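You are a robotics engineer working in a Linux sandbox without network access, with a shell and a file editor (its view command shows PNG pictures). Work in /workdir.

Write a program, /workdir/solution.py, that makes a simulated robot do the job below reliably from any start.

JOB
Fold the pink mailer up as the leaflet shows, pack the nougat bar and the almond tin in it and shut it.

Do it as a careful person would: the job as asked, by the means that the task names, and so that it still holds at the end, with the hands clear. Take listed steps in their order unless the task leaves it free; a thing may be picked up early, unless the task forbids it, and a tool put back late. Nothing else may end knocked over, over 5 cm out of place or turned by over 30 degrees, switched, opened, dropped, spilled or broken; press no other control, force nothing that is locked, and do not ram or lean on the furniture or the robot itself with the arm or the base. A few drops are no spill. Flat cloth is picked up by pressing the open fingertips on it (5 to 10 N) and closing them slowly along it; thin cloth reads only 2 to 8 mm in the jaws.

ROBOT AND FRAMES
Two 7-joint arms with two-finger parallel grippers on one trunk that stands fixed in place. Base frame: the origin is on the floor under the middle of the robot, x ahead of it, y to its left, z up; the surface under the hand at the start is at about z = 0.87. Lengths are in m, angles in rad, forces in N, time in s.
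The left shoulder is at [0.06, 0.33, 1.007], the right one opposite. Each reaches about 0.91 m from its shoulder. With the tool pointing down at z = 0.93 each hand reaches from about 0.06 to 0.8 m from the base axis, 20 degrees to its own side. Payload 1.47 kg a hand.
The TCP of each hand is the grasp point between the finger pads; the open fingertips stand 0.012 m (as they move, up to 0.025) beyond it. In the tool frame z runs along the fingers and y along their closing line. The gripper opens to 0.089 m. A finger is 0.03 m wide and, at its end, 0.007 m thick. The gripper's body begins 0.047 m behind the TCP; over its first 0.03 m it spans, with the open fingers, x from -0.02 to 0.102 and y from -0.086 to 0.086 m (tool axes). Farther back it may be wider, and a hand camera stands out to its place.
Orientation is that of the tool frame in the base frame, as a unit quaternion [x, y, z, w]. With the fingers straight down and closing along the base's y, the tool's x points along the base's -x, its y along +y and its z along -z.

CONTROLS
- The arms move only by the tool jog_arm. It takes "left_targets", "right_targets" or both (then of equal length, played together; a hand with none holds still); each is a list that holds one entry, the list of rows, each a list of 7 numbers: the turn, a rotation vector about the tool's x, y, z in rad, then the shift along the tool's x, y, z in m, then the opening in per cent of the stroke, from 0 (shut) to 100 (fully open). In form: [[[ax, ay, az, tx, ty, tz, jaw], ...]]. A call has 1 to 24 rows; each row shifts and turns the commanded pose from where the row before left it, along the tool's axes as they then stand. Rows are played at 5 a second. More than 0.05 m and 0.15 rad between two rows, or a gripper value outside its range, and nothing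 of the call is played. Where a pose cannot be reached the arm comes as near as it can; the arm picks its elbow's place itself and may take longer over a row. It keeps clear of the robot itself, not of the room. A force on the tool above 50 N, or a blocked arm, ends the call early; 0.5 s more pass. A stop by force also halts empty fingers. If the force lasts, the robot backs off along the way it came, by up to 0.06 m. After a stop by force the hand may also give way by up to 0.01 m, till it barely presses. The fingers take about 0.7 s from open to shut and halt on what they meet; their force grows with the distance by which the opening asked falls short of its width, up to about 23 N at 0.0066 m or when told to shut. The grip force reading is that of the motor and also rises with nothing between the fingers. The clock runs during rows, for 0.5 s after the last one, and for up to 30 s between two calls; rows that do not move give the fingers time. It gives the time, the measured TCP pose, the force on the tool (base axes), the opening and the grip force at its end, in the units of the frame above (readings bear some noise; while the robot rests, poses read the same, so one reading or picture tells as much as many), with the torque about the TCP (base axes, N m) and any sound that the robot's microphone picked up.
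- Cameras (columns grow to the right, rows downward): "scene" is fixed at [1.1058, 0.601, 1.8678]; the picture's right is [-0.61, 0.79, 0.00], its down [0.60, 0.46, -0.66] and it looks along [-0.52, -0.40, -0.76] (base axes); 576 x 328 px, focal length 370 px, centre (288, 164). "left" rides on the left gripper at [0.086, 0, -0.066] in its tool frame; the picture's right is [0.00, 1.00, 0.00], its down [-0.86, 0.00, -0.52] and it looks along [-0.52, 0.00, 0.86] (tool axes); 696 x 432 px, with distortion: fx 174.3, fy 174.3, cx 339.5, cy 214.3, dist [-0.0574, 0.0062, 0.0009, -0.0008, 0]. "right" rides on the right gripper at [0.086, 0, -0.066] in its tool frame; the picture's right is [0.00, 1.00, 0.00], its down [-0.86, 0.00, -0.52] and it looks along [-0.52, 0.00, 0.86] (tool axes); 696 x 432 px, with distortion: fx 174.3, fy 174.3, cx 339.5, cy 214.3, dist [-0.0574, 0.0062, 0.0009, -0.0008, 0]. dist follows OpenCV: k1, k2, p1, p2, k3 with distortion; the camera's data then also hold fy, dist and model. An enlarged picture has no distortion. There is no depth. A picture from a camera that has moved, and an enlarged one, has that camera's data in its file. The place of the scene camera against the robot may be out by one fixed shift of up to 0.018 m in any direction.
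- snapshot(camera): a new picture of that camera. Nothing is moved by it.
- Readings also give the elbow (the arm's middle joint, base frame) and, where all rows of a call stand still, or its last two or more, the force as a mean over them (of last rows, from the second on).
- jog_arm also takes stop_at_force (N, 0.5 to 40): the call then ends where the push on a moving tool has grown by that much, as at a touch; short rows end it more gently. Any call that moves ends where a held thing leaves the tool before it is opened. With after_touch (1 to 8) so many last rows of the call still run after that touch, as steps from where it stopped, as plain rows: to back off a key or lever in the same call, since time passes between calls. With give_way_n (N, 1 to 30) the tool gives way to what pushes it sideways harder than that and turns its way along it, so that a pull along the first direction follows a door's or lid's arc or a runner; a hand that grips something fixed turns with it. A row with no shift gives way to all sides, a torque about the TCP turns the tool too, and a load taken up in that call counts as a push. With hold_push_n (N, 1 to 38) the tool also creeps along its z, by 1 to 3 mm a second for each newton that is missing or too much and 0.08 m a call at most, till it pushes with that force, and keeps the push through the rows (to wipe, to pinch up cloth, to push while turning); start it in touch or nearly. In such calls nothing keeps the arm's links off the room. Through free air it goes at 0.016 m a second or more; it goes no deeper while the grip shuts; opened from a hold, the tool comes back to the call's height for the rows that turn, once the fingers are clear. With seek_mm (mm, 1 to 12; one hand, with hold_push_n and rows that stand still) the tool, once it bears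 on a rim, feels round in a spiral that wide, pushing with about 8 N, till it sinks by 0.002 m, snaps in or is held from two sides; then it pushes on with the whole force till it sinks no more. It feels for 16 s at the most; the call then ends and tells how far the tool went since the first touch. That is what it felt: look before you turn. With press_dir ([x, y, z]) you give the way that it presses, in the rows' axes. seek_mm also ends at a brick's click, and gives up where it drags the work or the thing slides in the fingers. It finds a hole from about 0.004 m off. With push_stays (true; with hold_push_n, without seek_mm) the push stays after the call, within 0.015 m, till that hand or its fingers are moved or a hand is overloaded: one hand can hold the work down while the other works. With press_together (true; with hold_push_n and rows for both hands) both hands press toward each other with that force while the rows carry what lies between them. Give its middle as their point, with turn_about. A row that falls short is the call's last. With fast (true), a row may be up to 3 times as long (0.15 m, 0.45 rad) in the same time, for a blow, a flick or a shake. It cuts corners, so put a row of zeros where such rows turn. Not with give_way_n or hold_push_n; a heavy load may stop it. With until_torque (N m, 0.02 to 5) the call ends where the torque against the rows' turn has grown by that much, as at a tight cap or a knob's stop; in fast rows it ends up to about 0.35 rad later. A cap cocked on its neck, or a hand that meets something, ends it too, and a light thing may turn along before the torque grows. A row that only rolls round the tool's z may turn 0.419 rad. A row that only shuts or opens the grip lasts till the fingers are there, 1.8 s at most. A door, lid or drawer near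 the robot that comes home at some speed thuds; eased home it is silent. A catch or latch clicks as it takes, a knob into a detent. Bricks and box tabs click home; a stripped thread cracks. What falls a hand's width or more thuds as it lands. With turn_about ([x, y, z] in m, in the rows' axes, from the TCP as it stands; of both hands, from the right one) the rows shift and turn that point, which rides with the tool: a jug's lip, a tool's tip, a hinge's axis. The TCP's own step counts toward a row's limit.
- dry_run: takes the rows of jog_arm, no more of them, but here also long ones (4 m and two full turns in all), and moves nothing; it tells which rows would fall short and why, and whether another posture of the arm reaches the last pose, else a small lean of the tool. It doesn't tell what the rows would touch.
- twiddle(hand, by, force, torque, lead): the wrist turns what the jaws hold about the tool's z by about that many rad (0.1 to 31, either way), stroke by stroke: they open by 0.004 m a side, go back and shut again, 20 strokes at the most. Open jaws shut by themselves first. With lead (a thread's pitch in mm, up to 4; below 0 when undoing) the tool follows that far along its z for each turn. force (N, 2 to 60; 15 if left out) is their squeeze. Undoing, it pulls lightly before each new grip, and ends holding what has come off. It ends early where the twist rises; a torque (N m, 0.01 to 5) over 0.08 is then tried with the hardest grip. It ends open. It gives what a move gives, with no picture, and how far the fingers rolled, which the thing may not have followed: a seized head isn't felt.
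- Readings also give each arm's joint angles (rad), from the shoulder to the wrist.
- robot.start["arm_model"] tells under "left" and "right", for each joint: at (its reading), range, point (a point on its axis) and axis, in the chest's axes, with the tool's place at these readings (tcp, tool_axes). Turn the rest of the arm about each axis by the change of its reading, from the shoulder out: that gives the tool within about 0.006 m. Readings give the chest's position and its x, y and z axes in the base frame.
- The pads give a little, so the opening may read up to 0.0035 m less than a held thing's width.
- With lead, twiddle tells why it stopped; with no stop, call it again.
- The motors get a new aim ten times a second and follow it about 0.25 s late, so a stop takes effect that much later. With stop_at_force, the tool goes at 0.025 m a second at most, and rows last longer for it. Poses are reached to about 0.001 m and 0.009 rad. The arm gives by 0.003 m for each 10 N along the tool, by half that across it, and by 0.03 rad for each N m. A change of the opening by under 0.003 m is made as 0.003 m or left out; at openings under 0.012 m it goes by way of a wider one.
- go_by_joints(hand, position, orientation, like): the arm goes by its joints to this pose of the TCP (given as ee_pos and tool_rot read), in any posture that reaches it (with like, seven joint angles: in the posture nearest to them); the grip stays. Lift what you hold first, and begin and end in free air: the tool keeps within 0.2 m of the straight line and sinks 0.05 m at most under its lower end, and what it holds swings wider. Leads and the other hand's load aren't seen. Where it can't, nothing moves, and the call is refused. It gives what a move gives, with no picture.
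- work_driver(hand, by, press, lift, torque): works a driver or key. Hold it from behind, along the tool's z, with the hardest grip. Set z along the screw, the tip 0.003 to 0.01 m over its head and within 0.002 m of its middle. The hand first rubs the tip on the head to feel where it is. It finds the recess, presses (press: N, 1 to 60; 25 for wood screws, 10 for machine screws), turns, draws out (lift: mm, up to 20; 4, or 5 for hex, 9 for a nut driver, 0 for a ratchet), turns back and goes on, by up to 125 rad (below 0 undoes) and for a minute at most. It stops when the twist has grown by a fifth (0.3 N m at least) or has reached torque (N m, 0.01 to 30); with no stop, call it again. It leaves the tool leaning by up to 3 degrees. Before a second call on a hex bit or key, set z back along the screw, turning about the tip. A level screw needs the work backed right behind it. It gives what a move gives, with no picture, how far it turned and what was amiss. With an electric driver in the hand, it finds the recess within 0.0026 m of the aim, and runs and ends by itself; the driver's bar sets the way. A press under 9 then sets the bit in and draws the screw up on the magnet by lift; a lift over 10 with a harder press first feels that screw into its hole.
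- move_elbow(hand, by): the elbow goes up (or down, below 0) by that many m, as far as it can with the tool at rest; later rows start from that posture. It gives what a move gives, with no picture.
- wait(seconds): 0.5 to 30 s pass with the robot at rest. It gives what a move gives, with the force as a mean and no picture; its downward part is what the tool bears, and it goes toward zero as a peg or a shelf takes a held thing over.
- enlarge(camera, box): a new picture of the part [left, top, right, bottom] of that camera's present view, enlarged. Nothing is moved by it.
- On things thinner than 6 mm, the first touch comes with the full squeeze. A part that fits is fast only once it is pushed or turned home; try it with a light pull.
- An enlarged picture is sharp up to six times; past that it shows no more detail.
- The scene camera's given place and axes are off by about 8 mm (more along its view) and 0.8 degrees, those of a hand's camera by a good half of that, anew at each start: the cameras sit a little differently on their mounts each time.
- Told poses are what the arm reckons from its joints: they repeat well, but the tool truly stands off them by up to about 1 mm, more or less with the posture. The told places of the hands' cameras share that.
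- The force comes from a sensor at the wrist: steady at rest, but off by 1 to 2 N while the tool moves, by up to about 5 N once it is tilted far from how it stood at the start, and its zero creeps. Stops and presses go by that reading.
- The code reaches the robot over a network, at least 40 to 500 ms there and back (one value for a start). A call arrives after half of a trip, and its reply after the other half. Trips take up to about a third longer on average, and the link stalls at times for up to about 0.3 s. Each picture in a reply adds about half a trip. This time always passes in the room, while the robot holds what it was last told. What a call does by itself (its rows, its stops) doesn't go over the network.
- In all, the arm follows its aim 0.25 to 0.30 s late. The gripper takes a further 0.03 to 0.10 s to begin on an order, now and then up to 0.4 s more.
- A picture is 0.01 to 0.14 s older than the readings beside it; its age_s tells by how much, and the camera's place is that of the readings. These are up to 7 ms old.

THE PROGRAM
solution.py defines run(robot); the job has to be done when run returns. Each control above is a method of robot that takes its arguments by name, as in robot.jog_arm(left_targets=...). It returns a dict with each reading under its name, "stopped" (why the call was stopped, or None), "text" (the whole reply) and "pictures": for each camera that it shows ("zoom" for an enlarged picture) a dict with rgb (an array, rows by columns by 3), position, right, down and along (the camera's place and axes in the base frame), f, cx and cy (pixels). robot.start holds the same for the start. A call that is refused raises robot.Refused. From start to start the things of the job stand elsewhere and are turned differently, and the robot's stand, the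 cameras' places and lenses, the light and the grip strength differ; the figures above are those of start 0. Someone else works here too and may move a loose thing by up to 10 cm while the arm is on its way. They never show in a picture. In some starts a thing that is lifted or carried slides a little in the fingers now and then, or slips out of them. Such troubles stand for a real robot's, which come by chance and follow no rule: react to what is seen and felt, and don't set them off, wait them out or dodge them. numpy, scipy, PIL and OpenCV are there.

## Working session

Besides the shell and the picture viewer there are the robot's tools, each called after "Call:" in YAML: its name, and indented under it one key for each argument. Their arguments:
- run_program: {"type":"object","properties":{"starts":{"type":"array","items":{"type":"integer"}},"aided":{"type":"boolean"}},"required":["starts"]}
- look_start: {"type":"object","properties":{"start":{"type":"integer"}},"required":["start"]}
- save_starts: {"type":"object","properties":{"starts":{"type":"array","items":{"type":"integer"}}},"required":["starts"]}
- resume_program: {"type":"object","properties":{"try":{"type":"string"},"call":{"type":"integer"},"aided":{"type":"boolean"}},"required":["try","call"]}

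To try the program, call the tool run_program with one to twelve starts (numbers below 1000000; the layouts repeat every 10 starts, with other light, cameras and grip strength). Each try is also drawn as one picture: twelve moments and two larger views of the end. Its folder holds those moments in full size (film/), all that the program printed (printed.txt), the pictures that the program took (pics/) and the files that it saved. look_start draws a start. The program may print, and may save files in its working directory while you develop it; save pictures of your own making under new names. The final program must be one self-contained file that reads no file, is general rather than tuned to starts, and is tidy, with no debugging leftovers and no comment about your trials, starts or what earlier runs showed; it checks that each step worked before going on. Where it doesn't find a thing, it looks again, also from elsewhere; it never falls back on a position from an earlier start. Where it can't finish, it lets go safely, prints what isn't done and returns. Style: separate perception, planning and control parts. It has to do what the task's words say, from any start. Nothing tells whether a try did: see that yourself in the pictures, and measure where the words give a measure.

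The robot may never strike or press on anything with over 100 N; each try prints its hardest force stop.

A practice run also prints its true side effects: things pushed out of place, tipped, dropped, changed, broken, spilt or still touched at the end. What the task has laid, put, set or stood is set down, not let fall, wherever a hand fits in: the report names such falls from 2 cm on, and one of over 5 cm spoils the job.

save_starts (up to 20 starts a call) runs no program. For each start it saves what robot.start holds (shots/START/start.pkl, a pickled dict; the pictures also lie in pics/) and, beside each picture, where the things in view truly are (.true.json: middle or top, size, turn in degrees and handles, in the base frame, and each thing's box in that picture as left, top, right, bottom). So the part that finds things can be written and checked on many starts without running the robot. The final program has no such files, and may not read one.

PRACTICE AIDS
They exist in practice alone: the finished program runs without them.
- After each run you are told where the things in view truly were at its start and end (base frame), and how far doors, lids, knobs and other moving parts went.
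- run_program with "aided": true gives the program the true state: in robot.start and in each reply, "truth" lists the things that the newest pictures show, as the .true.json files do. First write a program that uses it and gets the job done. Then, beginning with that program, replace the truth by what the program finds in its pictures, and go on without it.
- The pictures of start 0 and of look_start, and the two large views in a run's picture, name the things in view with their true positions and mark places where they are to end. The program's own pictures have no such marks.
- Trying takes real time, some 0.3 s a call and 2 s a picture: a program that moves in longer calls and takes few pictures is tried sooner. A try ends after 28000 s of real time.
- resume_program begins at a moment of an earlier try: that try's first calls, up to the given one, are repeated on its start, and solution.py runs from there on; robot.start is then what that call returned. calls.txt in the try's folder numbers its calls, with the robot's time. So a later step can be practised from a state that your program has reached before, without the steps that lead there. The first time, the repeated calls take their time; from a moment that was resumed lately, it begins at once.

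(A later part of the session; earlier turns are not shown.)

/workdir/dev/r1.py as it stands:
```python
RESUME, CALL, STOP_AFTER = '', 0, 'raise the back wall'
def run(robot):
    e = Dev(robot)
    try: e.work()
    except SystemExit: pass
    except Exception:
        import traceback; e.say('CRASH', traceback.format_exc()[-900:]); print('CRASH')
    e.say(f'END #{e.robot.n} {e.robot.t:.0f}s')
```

View /tmp/a.png

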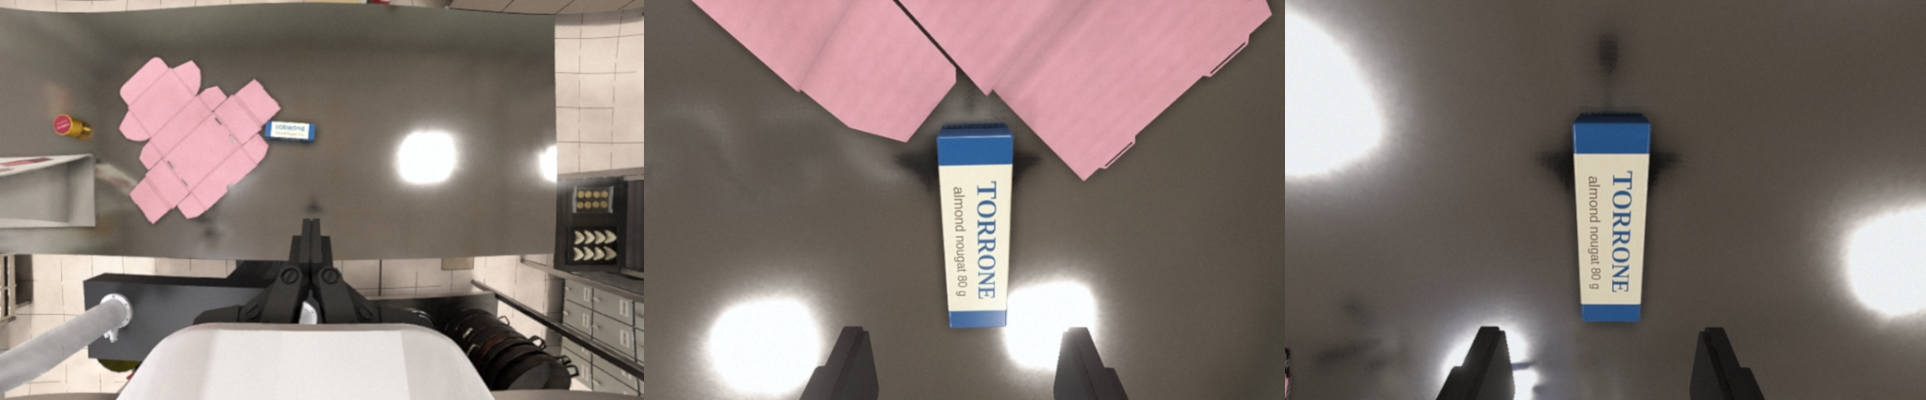

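```bash
cd /workdir/dev && ls && wc -l geom.py see.py plan.py ctl.py job.py dbg.py x2.py r1.py
```

```text
base.py
chk.py
chk2.py
cl.py
ctl.py
dat.py
dbg.py
e1.py
e2.py
e3.py
ed.py
ev.py
ex.py
fl.sh
geom.py
job.py
job_040.py
job_047.py
job_old.py
kin.py
kk.py
lg.sh
lk.py
mk.sh
mock.py
plan.py
r1.py
r_full.py
rect.py
see.py
sm.sh
t1.py
t2.py
t3.py
t4.py
t5.py
t6.py
vt.py
vt2.py
vt3.py
vt4.py
vt5.py
vt6.py
vt7.py
vt8.py
x1.py
x2.py
   230 geom.py
   434 see.py
   362 plan.py
   158 ctl.py
   746 job.py
    62 dbg.py
    58 x2.py
     8 r1.py
  2058 total
```

```bash
cd /workdir/dev && cat job.py
```

```text
# ----------------------------------------------------------------------------------------
# The job
# ----------------------------------------------------------------------------------------

WALL_STATION = {'front': Pose(0.47, -0.18, TABLE_Z, np.radians(205.0)),
                'back': Pose(0.49, -0.15, TABLE_Z, np.radians(180.0))}
SIDE_STATION = {'right': Pose(0.53, -0.05, TABLE_Z, np.radians(-115.0)),
                'left': Pose(0.48, -0.07, TABLE_Z, np.radians(100.0))}
BAR_PARKING = Pose(0.64, -0.54, TABLE_Z, np.radians(-20.0))
TABLE_PART = {'left': Pose(0.60, 0.22, TABLE_Z, 0.0), 'right': Pose(0.60, -0.30, TABLE_Z, 0.0)}
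LOOKOUT = {'left': (np.array([0.38, 0.14, 1.19]), tool_attitude(0.0, 30.0, 180.0), None),
           'right': (np.array([0.43, -0.38, 1.16]), tool_attitude(0.0, 30.0, 180.0), None)}
NEARER = moved(LOOKOUT['right'], [0.02, 0.11, 0.0])
FARTHER = {'left': moved(LOOKOUT['left'], [0.14, -0.02, 0.0]), 'right': moved(LOOKOUT['right'], [0.12, 0.08, 0.0])}
OVER_LEAFLET = 1.24
OTHER = {'left': 'right', 'right': 'left'}
WALL_HAND = {'front': 'left', 'back': 'right'}
TRIES = 5

Step = namedtuple('Step', 'name act done outcomes swept remedies', defaults=((), (), tuple))


def ears_of(wall, angle):
    return {f'{side} {wall} ear': angle for side in SIDES}


def roll_of(side, outer, top, inner):
    return {side + ' outer': outer, side + ' top': top, side + ' inner': inner}


class Job:
    """The steps of the job, and what is known of the things on the table."""

    def __init__(self, robot):
        self.hands = Hands(robot)
        self.eyes = Eyes(robot, self.hands)
        self.box, self.angles = None, {}
        self.views, self.glances, self.tray_views = [], [], []
        self.locked = set()
        self.handle = None
        self.load = None

    def angle(self, crease):
        return self.angles.get(crease, 0.0)

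    def lid(self):
        """The lid's angle as it would be on the back wall of the finished tray."""
        return self.angle('lid') + self.angle('back') - TRAY['back']

    def placed(self, path, frame=None):
        frame = frame or self.box
        return [(frame.point(tcp), frame.axes @ attitude, opening) for tcp, attitude, opening in path]

    def local(self, position, attitude):
        return self.box.local(position), self.box.axes.T @ attitude

    def move(self, hand, path, **options):
        return self.hands.move(hand, self.placed(path), **options)

    def hover(self, hand, path):
        """Comes to rest in free air, and takes bearings there."""
        self.move(hand, path, dwell=1)
        self.hands.take_bearings(hand)

    def step_away(self, hand, offset, **options):
        self.hands.move(hand, [self.hands.shifted(hand, self.box.axes @ offset)], roughly=True, **options)

    def rise(self, hand):
        """A waypoint over the hand, as high as clears the box and the arm reaches."""
        position, _ = self.hands.aim[hand]
        ceiling = np.interp(np.linalg.norm((position - SHOULDER[hand])[:2]), (0.53, 0.66), (1.15, 1.02))
        return np.array([*position[:2], max(position[2], min(ceiling, position[2] + 0.12))]), None, None

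    def withdraw(self, *hands):
        self.hands.move_together({hand: [self.rise(hand), LOOKOUT[hand]] for hand in hands}, dwell=1, roughly=True)
        for hand in hands:
            self.hands.take_bearings(hand)
            self.hands.go_plainly(hand, *LOOKOUT[hand][:2])

    def get_ready(self):
        """The left hand may stand over the leaflet, so it comes to its place high up."""
        high = {'right': LOOKOUT['right'][0][2], 'left': OVER_LEAFLET}
        for hand, height in high.items():
            position, _ = self.hands.aim[hand]
            goal, attitude = np.array([*LOOKOUT[hand][0][:2], height]), LOOKOUT[hand][1]
            self.hands.move(hand, [(np.array([*position[:2], max(position[2], height)]), None, 0.0)], roughly=True)
            self.hands.go_plainly(hand, goal, attitude)
            self.hands.move(hand, [(goal, attitude, None)], roughly=True)
        self.withdraw(*HANDS)

    def let_go(self, tries=3):
        """Puts back what is carried, and brings both hands clear of the box."""
        try:
            for hand in HANDS:
                self.hands.take_bearings(hand)
            if self.load:
                self.put_back()
            self.handle = None
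            for hand in ('right', 'left'):
                opening = self.hands.opening(hand)
                if not self.on_lookout(hand):
                    self.hands.move(hand, [(None, None, 0.0 if opening < 1.5 else min(opening + 18.0, STROKE))], dwell=3)
                    self.hands.back_out(hand, 70.0)
                    self.withdraw(hand)
        except Trouble:
            if tries == 1:
                raise
            self.let_go(tries - 1)

    # --- looking

    def on_lookout(self, hand):
        return np.linalg.norm(self.hands.aim[hand][0] - LOOKOUT[hand][0]) < 0.03

    def free_hands(self):
        return [hand for hand in HANDS if self.on_lookout(hand)]

    def look_from(self, hand, waypoint, take):
        """The view that `take` gets from this waypoint; the hand then goes to its lookout."""
        self.hands.move(hand, [self.rise(hand), waypoint], dwell=2, roughly=True)
        view = take()
        self.withdraw(hand)
        return view

    def glance(self, waypoint=NEARER):
        """Withdraws the right hand by way of a further view of the box, which the next look makes use of."""
        points = outline_points(Shape(self.box, self.angles))
        self.glances.append(self.look_from('right', waypoint, lambda: self.eyes.photograph('right', points)))

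    def survey(self, elsewhere=False):
        """Searches the whole table for the mailer."""
        views = [self.look_from(hand, FARTHER[hand], lambda: self.eyes.snapshot(hand)) if elsewhere else self.eyes.snapshot(hand)
                 for hand in self.free_hands()]
        middle = Shape(Pose(0.55, -0.03, TABLE_Z, self.box.yaw if self.box else 0.0), self.angles)
        self.box = search(views, middle, 240.0, np.arange(0.0, 360.0, 8.0)).box

    def look(self, outcomes=(), swept=()):
        """Finds the mailer and its creases anew; see fit_mailer."""
        glances, self.glances = self.glances, []
        for attempt in range(TRIES):
            shape = Shape(self.box, self.angles)
            points = np.vstack([outline_points(Shape(self.box, {**self.angles, **outcome})) for outcome in [*outcomes, {}]])
            self.views = glances + [self.eyes.photograph(hand, points) for hand in self.free_hands()]
            found, glances = fit_mailer(self.views, shape, outcomes, swept, self.locked), []
            if coverage(self.views, found) < 0.5:
                self.survey(elsewhere=attempt > 0)
                continue
            self.box = found.box
            if found.box.is_near(shape.box, 25.0, 10.0):
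                self.angles = found.angles
                return
        raise Trouble('the mailer is not to be seen')

    def find(self, item):
        """Where an item lies on the table: seen from its own hand, else from elsewhere."""
        hand = item.hand
        takes = [lambda camera=camera: self.eyes.snapshot(camera) for camera in (hand, OTHER[hand], 'scene')]
        takes.insert(2, lambda: self.look_from(hand, FARTHER[hand], takes[0]))
        spot = best_sighting(item, (take() for take in takes), TABLE_PART[hand], 380.0)
        if spot is None:
            raise Trouble(f'the {item.name} is not to be seen')
        return spot

    def in_tray(self, item):
        """Where the last pictures show an item inside the box (mm, the box's frame), or None."""
        spot = best_sighting(item, self.tray_views + self.views, Pose(*self.box.point(CARD * UP), self.box.yaw), 64.0)
        place = None if spot is None else self.box.local(spot.origin)
        return place if place is not None and abs(place[1]) < 42.0 else None

    # --- the flat blank

    def stroke(self, goal):
        tracks = plan_stroke(self.box, goal)
        attitudes = {hand: reaching(hand, tracks[hand]) for hand in HANDS}

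        def both(part, height):
            return {hand: [drag_stance(place, attitudes[hand], height) for place in tracks[hand][part]] for hand in HANDS}

        self.hands.move_together(both(slice(1), 90.0), roughly=True)
        self.hands.move_together(both(slice(1), 12.0), dwell=1)
        self.hands.move_together(both(slice(1), -7.0), speed=0.035)
        self.hands.move_together(both(slice(1, None), -7.0), speed=0.06, dwell=1)
        self.withdraw(*HANDS)

    def at_wall_station(self, wall='front'):
        return self.box.is_near(WALL_STATION[wall], 14.0, 5.0)

    def to_wall_station(self, wall='front'):
        for _ in range(12):
            if self.at_wall_station(wall):
                return
            if self.angle('front') > 60.0:
                self.take_handle('right')
                self.carry(WALL_STATION[wall])
                self.drop_handle()
            else:
                self.stroke(WALL_STATION[wall])
            self.look()
        raise Trouble('the blank does not follow the fingers')

    def measure_blank(self):
        """Learns from views of the flat blank how the cameras sit on the hands."""
        views, shape = [], Shape(self.box, self.angles)
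        for hand in HANDS:
            views.append(self.eyes.photograph(hand, outline_points(shape)))
            for roll in (-75.0, 75.0):
                self.hands.move(hand, [viewpoint(hand, self.box.point(30.0 * LIDWARD), roll)], spin=0.74, dwell=2, roughly=True)
                views.append(self.eyes.photograph(hand, outline_points(shape)))
            self.withdraw(hand)
        shape, errors = calibrate(views, shape)
        if min(agreement([view], shape, 3.0)[1] for view in views) < 0.4:
            raise Trouble('the views of the blank disagree')
        self.eyes.errors.update(errors)

    def calibrated(self):
        return self.eyes.errors['left'].any()

    # --- the long walls

    def hold_down(self, hand, contact):
        self.hover(hand, [moved(contact, 90.0 * UP), moved(contact, 70.0 * UP)])
        self.move(hand, [moved(contact, -5.0 * UP)], stop_at_force=5.0)
        if self.local(*self.hands.pose(hand))[0][2] > contact[0][2] + 8.0:
            raise Trouble(f'something is in the way of the {hand} hand')
        self.hands.push(hand, [STAY], -UP, 32.0, dwell=6, push_stays=True)
        planned = self.box
        self.look()
        if not self.box.is_near(planned, 12.0, 5.0):
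            raise Trouble('the mailer has been moved')

    def pry(self, wall):
        """Presses a pad against a free edge, and lifts it off the table by friction."""
        hand, start = WALL_HAND[wall], pry_stance(wall, 0.0, 8.0)
        inward = self.box.axes @ LIDWARD * -WALLS[wall]
        self.hover(hand, [moved(start, 80.0 * UP), moved(start, 30.0 * UP)])
        self.move(hand, [moved(start, 8.0 * UP)], speed=0.1)
        self.move(hand, [moved(start, -6.0 * UP)], stop_at_force=4.0)
        self.hands.push(hand, [self.hands.shifted(hand, -0.5 * UP)], inward, 14.0, dwell=11)
        slip = self.hands.aim[hand][0] - self.box.point(pry_stance(wall, 0.0)[0])
        arc = self.placed([pry_stance(wall, angle) for angle in steps(0.0, 38.0, 2.0)])
        self.hands.push(hand, [moved(waypoint, slip) for waypoint in arc], inward, 14.0, dwell=4)
        self.hands.ease_off(hand, -25.0 * inward)
        self.withdraw(hand)

    def scoop(self, wall, path, **options):
        outside = scoop_stance(wall, 0.0, -12.0)
        self.hover(WALL_HAND[wall], [moved(outside, 90.0 * UP), moved(outside, 30.0 * UP)])
        self.move(WALL_HAND[wall], [outside], speed=0.1)
        self.move(WALL_HAND[wall], [scoop_stance(wall, 0.0, 3.0)] + path, **options)

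    def overfold_wall(self, wall, begin, end):
        """Card springs back, so the wall is held well past upright; the arm's give is made up for."""
        hand, aim = WALL_HAND[wall], end
        self.move(hand, [wall_stance(wall, angle, 46.0) for angle in steps(begin, end, 6.0)], speed=0.06, dwell=4)
        for _ in range(3):
            missing = end - pushed_to(wall, {}, *self.local(*self.hands.pose(hand)))
            if missing < 1.0:
                break
            aim = min(aim + 1.3 * missing, end + 22.0)
            self.move(hand, [wall_stance(wall, aim, 46.0)], speed=0.02, dwell=4)
        self.hands.rest(CREASE_S)
        self.move(hand, [wall_stance(wall, angle, 46.0) for angle in steps(aim, 66.0, 8.0)], speed=0.08)
        self.step_away(hand, 40.0 * WALLS[wall] * LIDWARD + 40.0 * UP)
        self.hands.ease_off(OTHER[hand], 90.0 * UP)
        self.withdraw(*HANDS)

    def raise_front_wall(self):
        self.to_wall_station()
        self.hold_down('right', floor_stance('front'))
        if self.angle('front') < 8.0:
            self.pry('front')
            self.look([{'front': 15.0}], ['front'])
        if self.angle('front') < 8.0:
            raise Trouble('the front wall has not come off the table')
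        if self.angle('front') < 30.0:
            self.scoop('front', [scoop_stance('front', angle, 20.0) for angle in steps(10.0, 70.0, 15.0)], speed=0.05, dwell=14)
            self.step_away('left', -35.0 * LIDWARD + 25.0 * UP, speed=0.08)
        under = wall_stance('front', 28.0, 50.0)
        self.move('left', [moved(under, -30.0 * LIDWARD + 30.0 * UP), moved(under, -30.0 * LIDWARD)], speed=0.08, dwell=1)
        self.move('left', [under], speed=0.06)
        self.overfold_wall('front', 28.0, 147.0)

    def raise_back_wall(self):
        self.to_wall_station('back')
        if self.angle('tuck') < 8.0:
            self.hold_down('left', lid_stance())
            self.pry('back')
            self.hands.ease_off('left', 90.0 * UP)
            self.angles['tuck'] = 19.0
        self.hold_down('left', floor_stance('back'))
        if self.angle('back') < 20.0:
            self.scoop('back', [scoop_stance('back', angle, 22.0) for angle in steps(0.0, 55.0, 5.0)], speed=0.08, dwell=8)
            self.step_away('right', 110.0 * LIDWARD + 10.0 * UP, speed=0.08)
        under = wall_stance('back', 14.0, 200.0)
        self.move('right', [moved(under, 60.0 * LIDWARD + 60.0 * UP), moved(under, 60.0 * LIDWARD)], speed=0.12, dwell=1)
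        self.move('right', [under], speed=0.08)
        self.move('right', [wall_stance('back', angle, 200.0) for angle in steps(14.0, 90.0, 6.0)], speed=0.1)
        self.move('right', [wall_stance('back', 92.0, 46.0)], speed=0.1, dwell=1)
        self.overfold_wall('back', 92.0, 152.0)

    # --- the left hand turns and holds the box by its front wall

    def take_handle(self, side):
        """Takes the end of the wall that leaves this side free, or the other if the wrist cannot turn so far."""
        camera = twist_of(self.box.axes @ handle_stance(side, 0.0)[1])
        if abs(wrap(camera - bearing_of('left', self.box.origin))) > np.radians(155.0):
            side = OTHER[side]
< truncated lines 310-454 >
        start = wing_stance(side, lid, 0.0, 24.0, 15.0)
        outside = moved(start, 50.0 * SIDES[side] * ALONG)
        self.hover('right', [moved(outside, 40.0 * SIDES[side] * ALONG - 50.0 * LIDWARD + 50.0 * UP), outside])
        self.move('right', [start], speed=0.1)
        self.move('right', wing_path(side, lid, self.angle(side + ' wing')), speed=0.05, dwell=1)
        self.hands.rest(CREASE_S)
        self.hands.back_out('right', 80.0)
        self.step_away('right', 60.0 * SIDES[side] * ALONG - 20.0 * LIDWARD)
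        self.glance()

    def set_box_down(self):
        """Leaves the box free at the place where it is packed and shut; only roughly there if the lid hangs over the handle."""
        if not self.box.is_near(SIDE_STATION['left'], *((20.0, 8.0) if self.lid_is_back() else (90.0, 45.0))):
            self.present('left')
        if self.handle:
            self.drop_handle()
            self.look()

    # --- the bar and the tin

    def pick(self, item):
        hand, spot = item.hand, self.find(item)
        for _ in range(TRIES):
            expected = grip_frame(item, spot)
            self.hands.move(hand, self.placed([grip_stance(item.width + 26.0, 100.0)], expected), dwell=2, roughly=True)
            self.hands.take_bearings(hand)
            around = expected.point([[x, y, item.height] for x in (-90.0, 90.0) for y in (-90.0, 90.0)])
            takes = (lambda: self.eyes.photograph(hand, around), lambda: self.eyes.snapshot(hand))
            spot = best_sighting(item, (take() for take in takes), expected, 130.0)
            if spot is None:
                raise Trouble(f'the {item.name} is not where it was seen')
            spot = grip_frame(item, spot)
            if spot.is_near(expected, 25.0, 20.0):
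                break
        self.hands.move(hand, self.placed([grip_stance(item.width + 26.0, 35.0)], spot), speed=0.1)
        self.hands.feel_way(hand, self.placed([grip_stance(item.width + 26.0)], spot))
        self.hands.move(hand, self.placed([grip_stance(item.width + gap) for gap in (8.0, -4.0)], spot), dwell=3)
        self.load = item, spot
        if not self.has_load():
            raise Trouble(f'the {item.name} is not between the fingers')

    def has_load(self):
        item, _ = self.load
        return abs(self.hands.opening(item.hand) - item.width) < 2.6

    def carry_item(self, path, **options):
        self.hands.move(self.load[0].hand, path, speed=0.15, dwell=1, carrying=True, **options)
        if not self.has_load():
            raise Trouble(f'the {self.load[0].name} has slipped out of the fingers')

    def set_down(self, spot):
        """Lowers the load till it bears, and lets it go unless it has come down on something else."""
        item, _ = self.load
        self.hands.move(item.hand, self.placed([holding_stance(item, -3.0)], spot), stop_at_force=4.0, carrying=True)
        height = spot.local(self.hands.pose(item.hand)[0])[2] - holding_stance(item, 0.0)[0][2]
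        if height > 14.0:
            raise Trouble(f'the {item.name} has come down on something')
        self.hands.move(item.hand, self.placed([grip_stance(item.width + 8.0, max(height, 0.0) + 0.5)], spot), dwell=3)
        self.load = None
        self.hands.move(item.hand, self.placed([grip_stance(item.width + 8.0, 75.0)], spot), speed=0.08, dwell=1)

    def put_back(self):
        item, spot = self.load
        if self.has_load():
            top = self.rise(item.hand)
            over = self.placed([holding_stance(item, spot.local(top[0])[2] - holding_stance(item, 0.0)[0][2])], spot)
            self.hands.move(item.hand, [top] + over + self.placed([holding_stance(item, 25.0)], spot), speed=0.12, roughly=True)
            self.set_down(spot)
        self.load = None

    def park_bar(self):
        """The blank needs the room where the bar lies."""
        self.pick(BAR)
        self.carry_item([self.hands.shifted('right', 20.0 * UP)] + self.placed([holding_stance(BAR, 20.0)], BAR_PARKING))
        self.set_down(BAR_PARKING)
        self.withdraw('right')

    def bar_parked(self):
        return np.linalg.norm(self.find(BAR).origin - BAR_PARKING.origin) < 0.04

    def put_in(self, item):
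        """Carries an item low over the table to the front of the box, and lifts it in there."""
        self.lean_lid_back()
        self.set_box_down()
        self.pick(item)
        y, camera = SET_PLACE[item]
        before = Pose(*self.box.point(WAY_IN[item]), self.box.yaw + np.radians(camera))
        self.carry_item([self.hands.shifted(item.hand, 20.0 * UP)] + self.placed([holding_stance(item, 20.0)], before))
        planned = self.box
        self.look()
        if not self.box.is_near(planned, 20.0, 8.0):
            raise Trouble('the box has been moved')
        spot = Pose(*self.box.point([0.0, y, CARD]), self.box.yaw + np.radians(camera))
        over, = self.placed([holding_stance(item, 85.0)], spot)
        self.carry_item(self.placed([holding_stance(item, 90.0)], before) + [moved(over, -50.0 * MM * self.box.axes @ LIDWARD), over])
        self.hands.take_bearings(item.hand)
        self.set_down(spot)
        self.glance_in(item.hand)

    def glance_in(self, hand):
        corners = [[x, y, z] for x in (-HALF_X, HALF_X) for y in (-HALF_Y, HALF_Y) for z in (0.0, RIM)]
        self.tray_views = [self.eyes.photograph(hand, self.box.point(corners))]
        self.withdraw(hand)

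    def bar_in_front(self):
        place = self.in_tray(BAR)
        return place is not None and place[1] < BAR_Y + 5.0

    def draw_bar(self):
        """With one pad outside the front wall, the other draws the bar toward it: that makes room for the tin."""
        place = self.in_tray(BAR)
        wide = min((SET_PLACE[BAR][0] if place is None else place[1]) + BAR.width / 2.0 + 9.0, 27.0)
        narrow = BAR_Y + BAR.width / 2.0
        self.hover('right', [moved(drawing_stance(wide, 90.0), -60.0 * ALONG - 30.0 * LIDWARD), drawing_stance(wide, 70.0)])
        self.hands.feel_way('right', self.placed([drawing_stance(wide)]))
        self.move('right', [drawing_stance(y) for y in steps(wide, narrow, 4.0)], dwell=2)
        self.move('right', [drawing_stance(narrow + 6.0)], dwell=1)
        self.move('right', [drawing_stance(narrow + 6.0, 90.0)], speed=0.08, dwell=1)
        self.glance_in('right')

    # --- the lid

    def pin(self):
        """The left hand holds the box down by a side wall."""
        if self.on_lookout('left'):
            self.set_box_down()
            contact, planned = pin_stance(), self.box
            inward = -np.cos(np.radians(11.0)) * UP - np.sin(np.radians(11.0)) * ALONG
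            self.hover('left', [moved(contact, -70.0 * inward - 40.0 * LIDWARD), moved(contact, -25.0 * inward)])
            self.look()
            if not self.box.is_near(planned, 8.0, 3.0):
                raise Trouble('the box has been moved')
            self.move('left', [moved(contact, -3.0 * inward)], speed=0.05)
            self.hands.push('left', [STAY], self.box.axes @ inward, 22.0, dwell=10, push_stays=True)
            self.look()

    def unpin(self):
        self.hands.ease_off('left', 60.0 * UP)
        self.withdraw(*HANDS)

    def lid_is_back(self):
        return self.lid() < -10.0

    def lean_lid_back(self):
        """Opens the lid wide again if it has come to stand in the way."""
        if self.lid_is_back():
            return
        self.pin()
        tuck, ahead = self.angle('tuck'), min(self.lid() + 25.0, 85.0)
        outside = moved(lifting_stance(ahead, tuck), -60.0 * ALONG)
        self.hover('right', [moved(outside, -40.0 * ALONG + 60.0 * UP), outside])
        self.move('right', [lifting_stance(angle, tuck) for angle in [ahead, *steps(ahead, -58.0, 8.0)]], speed=0.08, dwell=1)
        self.hands.rest(CREASE_S)
        self.move('right', [lifting_stance(angle, tuck) for angle in steps(-58.0, -16.0, 8.0)], speed=0.08)
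        self.step_away('right', -70.0 * ALONG)
        self.unpin()
        self.look([{'lid': -30.0}])
        if not self.lid_is_back():
            raise Trouble('the lid does not stay open')

    def crease_tuck(self):
        self.lean_lid_back()
        self.pin()
        lid, tuck = self.lid(), self.angle('tuck')
        self.hover('right', [moved(tuck_stance(lid, tuck, 60.0, -30.0), -100.0 * ALONG), tuck_stance(lid, tuck, 60.0, -30.0)])
        self.move('right', [tuck_stance(lid, tuck, 60.0)], speed=0.08)
        self.move('right', [tuck_stance(lid, tuck, opening) for opening in (45.0, 30.0, 16.0, 0.0)], dwell=3)
        if self.hands.opening('right') < 1.2:
            raise Trouble('the tuck flap is not between the fingers')
        path = [tuck_stance(np.interp(angle, (tuck, 116.0), (lid, -62.0)), angle, 0.0) for angle in steps(tuck, 116.0, 8.0)]
        self.move('right', path, speed=0.06, dwell=1)
        self.hands.rest(CREASE_S)
        path = [tuck_stance(np.interp(angle, (68.0, 116.0), (-40.0, -62.0)), angle, 0.0) for angle in steps(116.0, 68.0, 8.0)]
        self.move('right', path, speed=0.06)
        self.move('right', [tuck_stance(-40.0, 68.0, 50.0)], dwell=3)
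        self.move('right', [tuck_stance(-40.0, 68.0, 50.0, -25.0)], speed=0.08)
        self.withdraw('right')

    def swing_lid(self):
        """Creases the lid forward, so that it stands over the box by itself."""
        self.lean_lid_back()
        self.pin()
        start = swinging_stance(-56.0)
        self.hover('right', [moved(start, 70.0 * UP - 70.0 * ALONG), moved(start, 70.0 * UP)])
        self.move('right', [start], speed=0.1)
        self.move('right', [swinging_stance(angle) for angle in steps(-56.0, 58.0, 8.0)], speed=0.08, dwell=1)
        self.hands.rest(CREASE_S)
        self.move('right', [swinging_stance(angle) for angle in steps(58.0, 0.0, 8.0)], speed=0.08)
        self.step_away('right', 40.0 * UP + 20.0 * LIDWARD)
        self.withdraw('right')

    def shut(self):
        """One finger brings the lid down while the other bends the flap in behind the front wall."""
        self.pin()
        start = straddling_stance(0.0)
        self.hover('right', [moved(start, 50.0 * UP - 70.0 * ALONG), moved(start, 50.0 * UP)])
        self.move('right', [start], speed=0.08)
        self.move('right', [straddling_stance(angle) for angle in steps(0.0, 45.0, 8.0)], speed=0.06, dwell=1)
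        self.move('right', [tucking_stance(*angles) for angles in TUCKING], speed=0.025, spin=0.25, dwell=1)
        self.move('right', [tucking_stance(*angles) for angles in ENTERING], speed=0.025, spin=0.25, dwell=1)
        self.move('right', [closing_stance(*entry) for entry in RELEASING], speed=0.025, spin=0.3, dwell=1)
        self.move('right', [closing_stance(angle, 0.0, 64.0) for angle in (82.0, 88.0, 95.0)], speed=0.03, dwell=6)
        self.hands.ease_off('right', 60.0 * UP)
        self.unpin()
        self.hands.rest(3.0)
        self.glance(*self.placed([front_viewpoint()]))

    def is_shut(self):
        return self.lid() > 84.0 and self.angle('tuck') > 80.0 and coverage(self.views, Shape(self.box, self.angles)) > WELL_COVERED

    # --- the order of work

    def programme(self):
        """The leaflet's steps. `outcomes` are the angles at which a step may leave the creases."""
        def bent(crease, least):
            return lambda: self.angle(crease) > least

        def ears(side):
            names = [f'{side} {wall} ear' for wall in WALLS]
            return Step(f'fold in the {side} ears', lambda: self.fold_ears(side), lambda: not self.open_ears(side),
                        [{'back': 83.0, **dict.fromkeys(names, 92.0)}], names)

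        def roll(side):
            return Step(f'roll in and lock the {side} side wall', lambda: self.roll_side(side), lambda: side + ' top' in self.locked,
                        [roll_of(side, 90.0, 90.0, 90.0), roll_of(side, 52.0, 52.0, 66.0)])

        def wing(side):
            name = side + ' wing'
            return Step(f'fold in the {name}', lambda: self.fold_wing(side), bent(name, 86.0), [{name: 94.0}, {name: 55.0}], [name])

        def pack(item):
            return Step(f'pack the {item.name}', lambda: self.put_in(item), lambda: self.in_tray(item) is not None)

        def caught_wings():
            return [wing('right'), wing('left')] if -15.0 < self.lid() < 15.0 else []

        swing = Step('swing the lid forward', self.swing_lid, lambda: 15.0 < self.lid() < 40.0,
                     [{'lid': 25.0}, {'lid': 0.0}], remedies=caught_wings)
        return [
            Step('move the bar aside', self.park_bar, self.bar_parked),
            Step('slide the blank within reach', self.to_wall_station, self.at_wall_station),
            Step('measure the blank', self.measure_blank, self.calibrated),
            Step('raise the front wall', self.raise_front_wall, bent('front', 76.0),
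                 [{'front': 86.0, **ears_of('front', -11.0)}], ['front']),
            Step('raise the back wall', self.raise_back_wall, bent('back', 78.0),
                 [{'back': 88.0, 'lid': -33.0, **ears_of('back', -34.0)}, {'back': 30.0, 'lid': -5.0}, {'tuck': 0.0}], ['back']),
            ears('right'), ears('left'), roll('left'), roll('right'), wing('right'), wing('left'),
            pack(BAR), Step('draw the bar to the front wall', self.draw_bar, self.bar_in_front), pack(TIN),
            Step('crease the tuck flap', self.crease_tuck, bent('tuck', 52.0), [{'lid': -33.0, 'tuck': 67.0}], ['tuck']),
            swing,
            Step('shut the lid', self.shut, self.is_shut,
                 [{'lid': 91.0, 'tuck': 89.0}, {'lid': 50.0, 'tuck': 56.0}, {'lid': 80.0, 'tuck': 55.0}], ['lid'],
                 remedies=lambda: [] if swing.done() else [swing]),
        ]

    def achieve(self, step):
        """Does a step till a look shows that it is done. After a failure both hands draw back for a better look."""
        for _ in range(TRIES):
            try:
                step.act()
                self.look(step.outcomes, step.swept)
                if step.done():
                    return
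            except Trouble as trouble:
                print(f'{step.name}: {trouble}')
                self.glances, self.tray_views = [], []
            self.let_go()
            self.look(step.outcomes, step.swept)
            if step.done():
                return
            for remedy in step.remedies():
                self.achieve(remedy)
        raise Trouble(f'{TRIES} tries have failed')

    def work(self):
        programme = self.programme()
        try:
            self.get_ready()
            self.survey()
            self.look()
            while programme:
                self.achieve(programme[0])
                programme.pop(0)
            print('The mailer is folded, packed and shut.')
        except Trouble as trouble:
            print(f'Stopped: {trouble}. Not done: ' + '; '.join(step.name for step in programme) + '.')
            with suppress(Trouble):
                self.let_go()


def run(robot):
    Job(robot).work()
```

```bash
cd /workdir/dev && sed -n 305,458p job.py
```

```text
    def take_handle(self, side):
        """Takes the end of the wall that leaves this side free, or the other if the wrist cannot turn so far."""
        camera = twist_of(self.box.axes @ handle_stance(side, 0.0)[1])
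        if abs(wrap(camera - bearing_of('left', self.box.origin))) > np.radians(155.0):
            side = OTHER[side]
        astride = handle_stance(side, 30.0)
        self.hover('left', [moved(astride, 90.0 * UP), moved(astride, 50.0 * UP)])
        self.hands.feel_way('left', self.placed([astride]))
        self.move('left', [handle_stance(side, opening) for opening in (22.0, 14.0, 8.0, 0.0)], dwell=2)
        self.handle = side
        self.check_handle()

    def check_handle(self):
        if not 1.2 < self.hands.opening('left') < 5.0:
            raise Trouble('the front wall is not between the fingers')

    def held(self, opening=0.0):
        """The left hand's waypoint on the handle as it truly lies in the fingers."""
        tcp, attitude = self.local(*self.hands.aim['left'])
        return np.array([*tcp[:2], handle_stance(self.handle, opening)[0][2]]), attitude, opening

    def drop_handle(self):
        astride = self.held(24.0)
        self.move('left', [astride], dwell=2)
        self.move('left', [moved(astride, 100.0 * UP)], speed=0.12, roughly=True)
        self.handle = None
        self.withdraw('left')

    def carry(self, goal):
        held, bearing = self.held(), bearing_of('left', goal.origin)
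        camera = twist_of(self.box.axes @ held[1])
        turn_by = wrap(camera + goal.yaw - self.box.yaw - bearing) - wrap(camera - bearing)
        path = [self.placed([moved(held, 3.0 * UP)], between(self.box, goal, turn_by, part))[0] for part in np.linspace(0.0, 1.0, 13)]
        try:
            self.hands.move('left', path + self.placed([held], goal), speed=0.12, dwell=1, carrying=True)
        finally:
            self.box = carried(held, *self.hands.aim['left'])
        self.check_handle()

    def present(self, side):
        """Brings this side of the box round to the right hand, and holds the box by its other end."""
        station = SIDE_STATION[side]
        for _ in range(TRIES):
            if self.handle is None:
                self.take_handle(side)
            if not self.box.is_near(station, 10.0, 4.0):
                self.carry(station)
            if self.handle == side:
                self.look()
                grip = self.held()[0] - handle_stance(side, 0.0)[0]
                if np.linalg.norm(grip) < 10.0 and self.box.is_near(station, 15.0, 6.0):
                    return
            self.drop_handle()
            self.look()
        raise Trouble('the box does not stay in the fingers')

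    # --- ears, side walls and wings

    def fold_ear(self, side, wall):
        start = ear_stance(side, wall, 0.0, 48.0 if wall == 'back' else 28.0)
        outside = moved(start, 40.0 * SIDES[side] * ALONG)
        self.hover('right', [moved(outside, 70.0 * UP), outside])
        self.move('right', [start], speed=0.15)
        self.move('right', [ear_stance(side, wall, angle) for angle in steps(-10.0, 162.0, 10.0)], speed=0.06, dwell=2)
        self.hands.rest(CREASE_S)
        self.move('right', [ear_stance(side, wall, angle) for angle in steps(162.0, 75.0, 10.0)], speed=0.08)
        self.step_away('right', 60.0 * SIDES[side] * ALONG + 60.0 * UP)

    def open_ears(self, side):
        return [wall for wall in ('back', 'front') if self.angle(f'{side} {wall} ear') < 76.0]

    def fold_ears(self, side):
        self.present(side)
        for wall in self.open_ears(side):
            self.fold_ear(side, wall)
        self.glance()

    def right_back_wall(self, side):
        """Folding its ears makes the back wall lean back; a push on the lid's wing rights it."""
        start = nudge_stance(side, 75.0)
        outside = moved(start, 60.0 * SIDES[side] * ALONG)
        self.move('right', [moved(outside, -90.0 * LIDWARD + 20.0 * UP), outside, start], speed=0.12)
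        self.move('right', [nudge_stance(side, lean) for lean in steps(75.0, 14.0, 10.0)], speed=0.08, dwell=6)
        self.move('right', [nudge_stance(side, lean) for lean in steps(14.0, 50.0, 10.0)], speed=0.06)
        self.step_away('right', 70.0 * SIDES[side] * ALONG)
        self.angles['back'] = TRAY['back']

    def raise_side(self, side, held):
        """The left hand tilts the box for the right one to get under the side piece and lay it over the ears."""
        self.move('left', [tilted(held, side, 7.5)], speed=0.06, carrying=True)
        under = chain_stance(side, 16.0)
        outside = moved(under, 45.0 * SIDES[side] * ALONG)
        self.hover('right', [moved(outside, 90.0 * UP), outside])
        self.move('right', [under], speed=0.06)
        self.check_handle()
        self.move('left', [moved(held, -3.0 * UP)], speed=0.05, dwell=2)
        self.move('right', [chain_stance(side, angle) for angle in steps(16.0, 90.0, 8.0)], speed=0.08)
        self.move('right', [roll_stance(side, *entry) for entry in ROLL_OVER], speed=0.04, dwell=4)

    def squeeze_roll(self, side):
        """The tabs scrape over the floor on the last stretch; rocking the jaws outward lifts them."""
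        for height, leans in ((30.0, (-1.0, 3.0, 7.0)), (25.0, (-1.0, 3.0, 7.0, 11.0)), (33.0, (-1.0, 5.0, 11.0)), (25.0, (-1.0,))):
            self.move('right', [astride_roll(side, height, 22.0, -4.0)], speed=0.03)
            for lean in leans:
                self.move('right', [astride_roll(side, height + 1.0, 0.0, lean)], speed=0.02, spin=0.08, dwell=2)
                if self.hands.opening('right') < 7.0:
                    raise Trouble(f'the {side} side wall is not between the fingers')
                if self.hands.opening('right') < 11.0:
                    self.move('right', [astride_roll(side, height + 1.0, 0.0)], spin=0.15)
                    return
        raise Trouble(f'the {side} inner wall does not go in')

    def lock_roll(self, side):
        """The squeezing jaws draw the tabs down into their slots, and a push from above seats them."""
        clicks = self.hands.clicks
        for newtons, rows in ((30.0, 8), (38.0, 4), (38.0, 6)):
            if self.hands.clicks == clicks:
                self.hands.push('right', [STAY], -UP, newtons, dwell=rows)
        self.hands.move('right', [(None, None, 30.0)], dwell=4)
        self.hands.ease_off('right', 20.0 * UP)
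        top = roll_top_stance(side)
        self.move('right', [astride_roll(side, 85.0, 30.0), moved(top, 20.0 * UP)], speed=0.1, dwell=3)
        self.move('right', [moved(top, 4.0 * UP)], speed=0.05)
        self.hands.push('right', [STAY], -UP, 28.0, dwell=14)
        self.hands.ease_off('right', 40.0 * UP)
        if self.hands.clicks > clicks:
            self.angles.update({name: angle for name, angle in TRAY.items() if side in name or name in WALLS})
            self.locked |= {name for name in TRAY if side in name or name in WALLS}

    def roll_side(self, side):
        self.present(side)
        held = self.held()
        if self.angle(side + ' outer') < 30.0:
            if not self.locked:
                self.right_back_wall(side)
            self.raise_side(side, held)
        else:
            self.move('left', [moved(held, -3.0 * UP)], speed=0.05)
            self.hover('right', [moved(roll_stance(side, *ROLL_AGAIN[0]), 60.0 * UP)])
            self.move('right', [roll_stance(side, *entry) for entry in ROLL_AGAIN], speed=0.04, dwell=2)
        self.move('right', [roll_stance(side, *entry) for entry in ROLL_IN], speed=0.025)
        self.squeeze_roll(side)
        self.lock_roll(side)
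        self.move('left', [held], dwell=1)
        self.glance()

    def fold_wing(self, side):
        self.lean_lid_back()
        self.present(side)
        lid = self.lid()
        start = wing_stance(side, lid, 0.0, 24.0, 15.0)
        outside = moved(start, 50.0 * SIDES[side] * ALONG)
        self.hover('right', [moved(outside, 40.0 * SIDES[side] * ALONG - 50.0 * LIDWARD + 50.0 * UP), outside])
        self.move('right', [start], speed=0.1)
```

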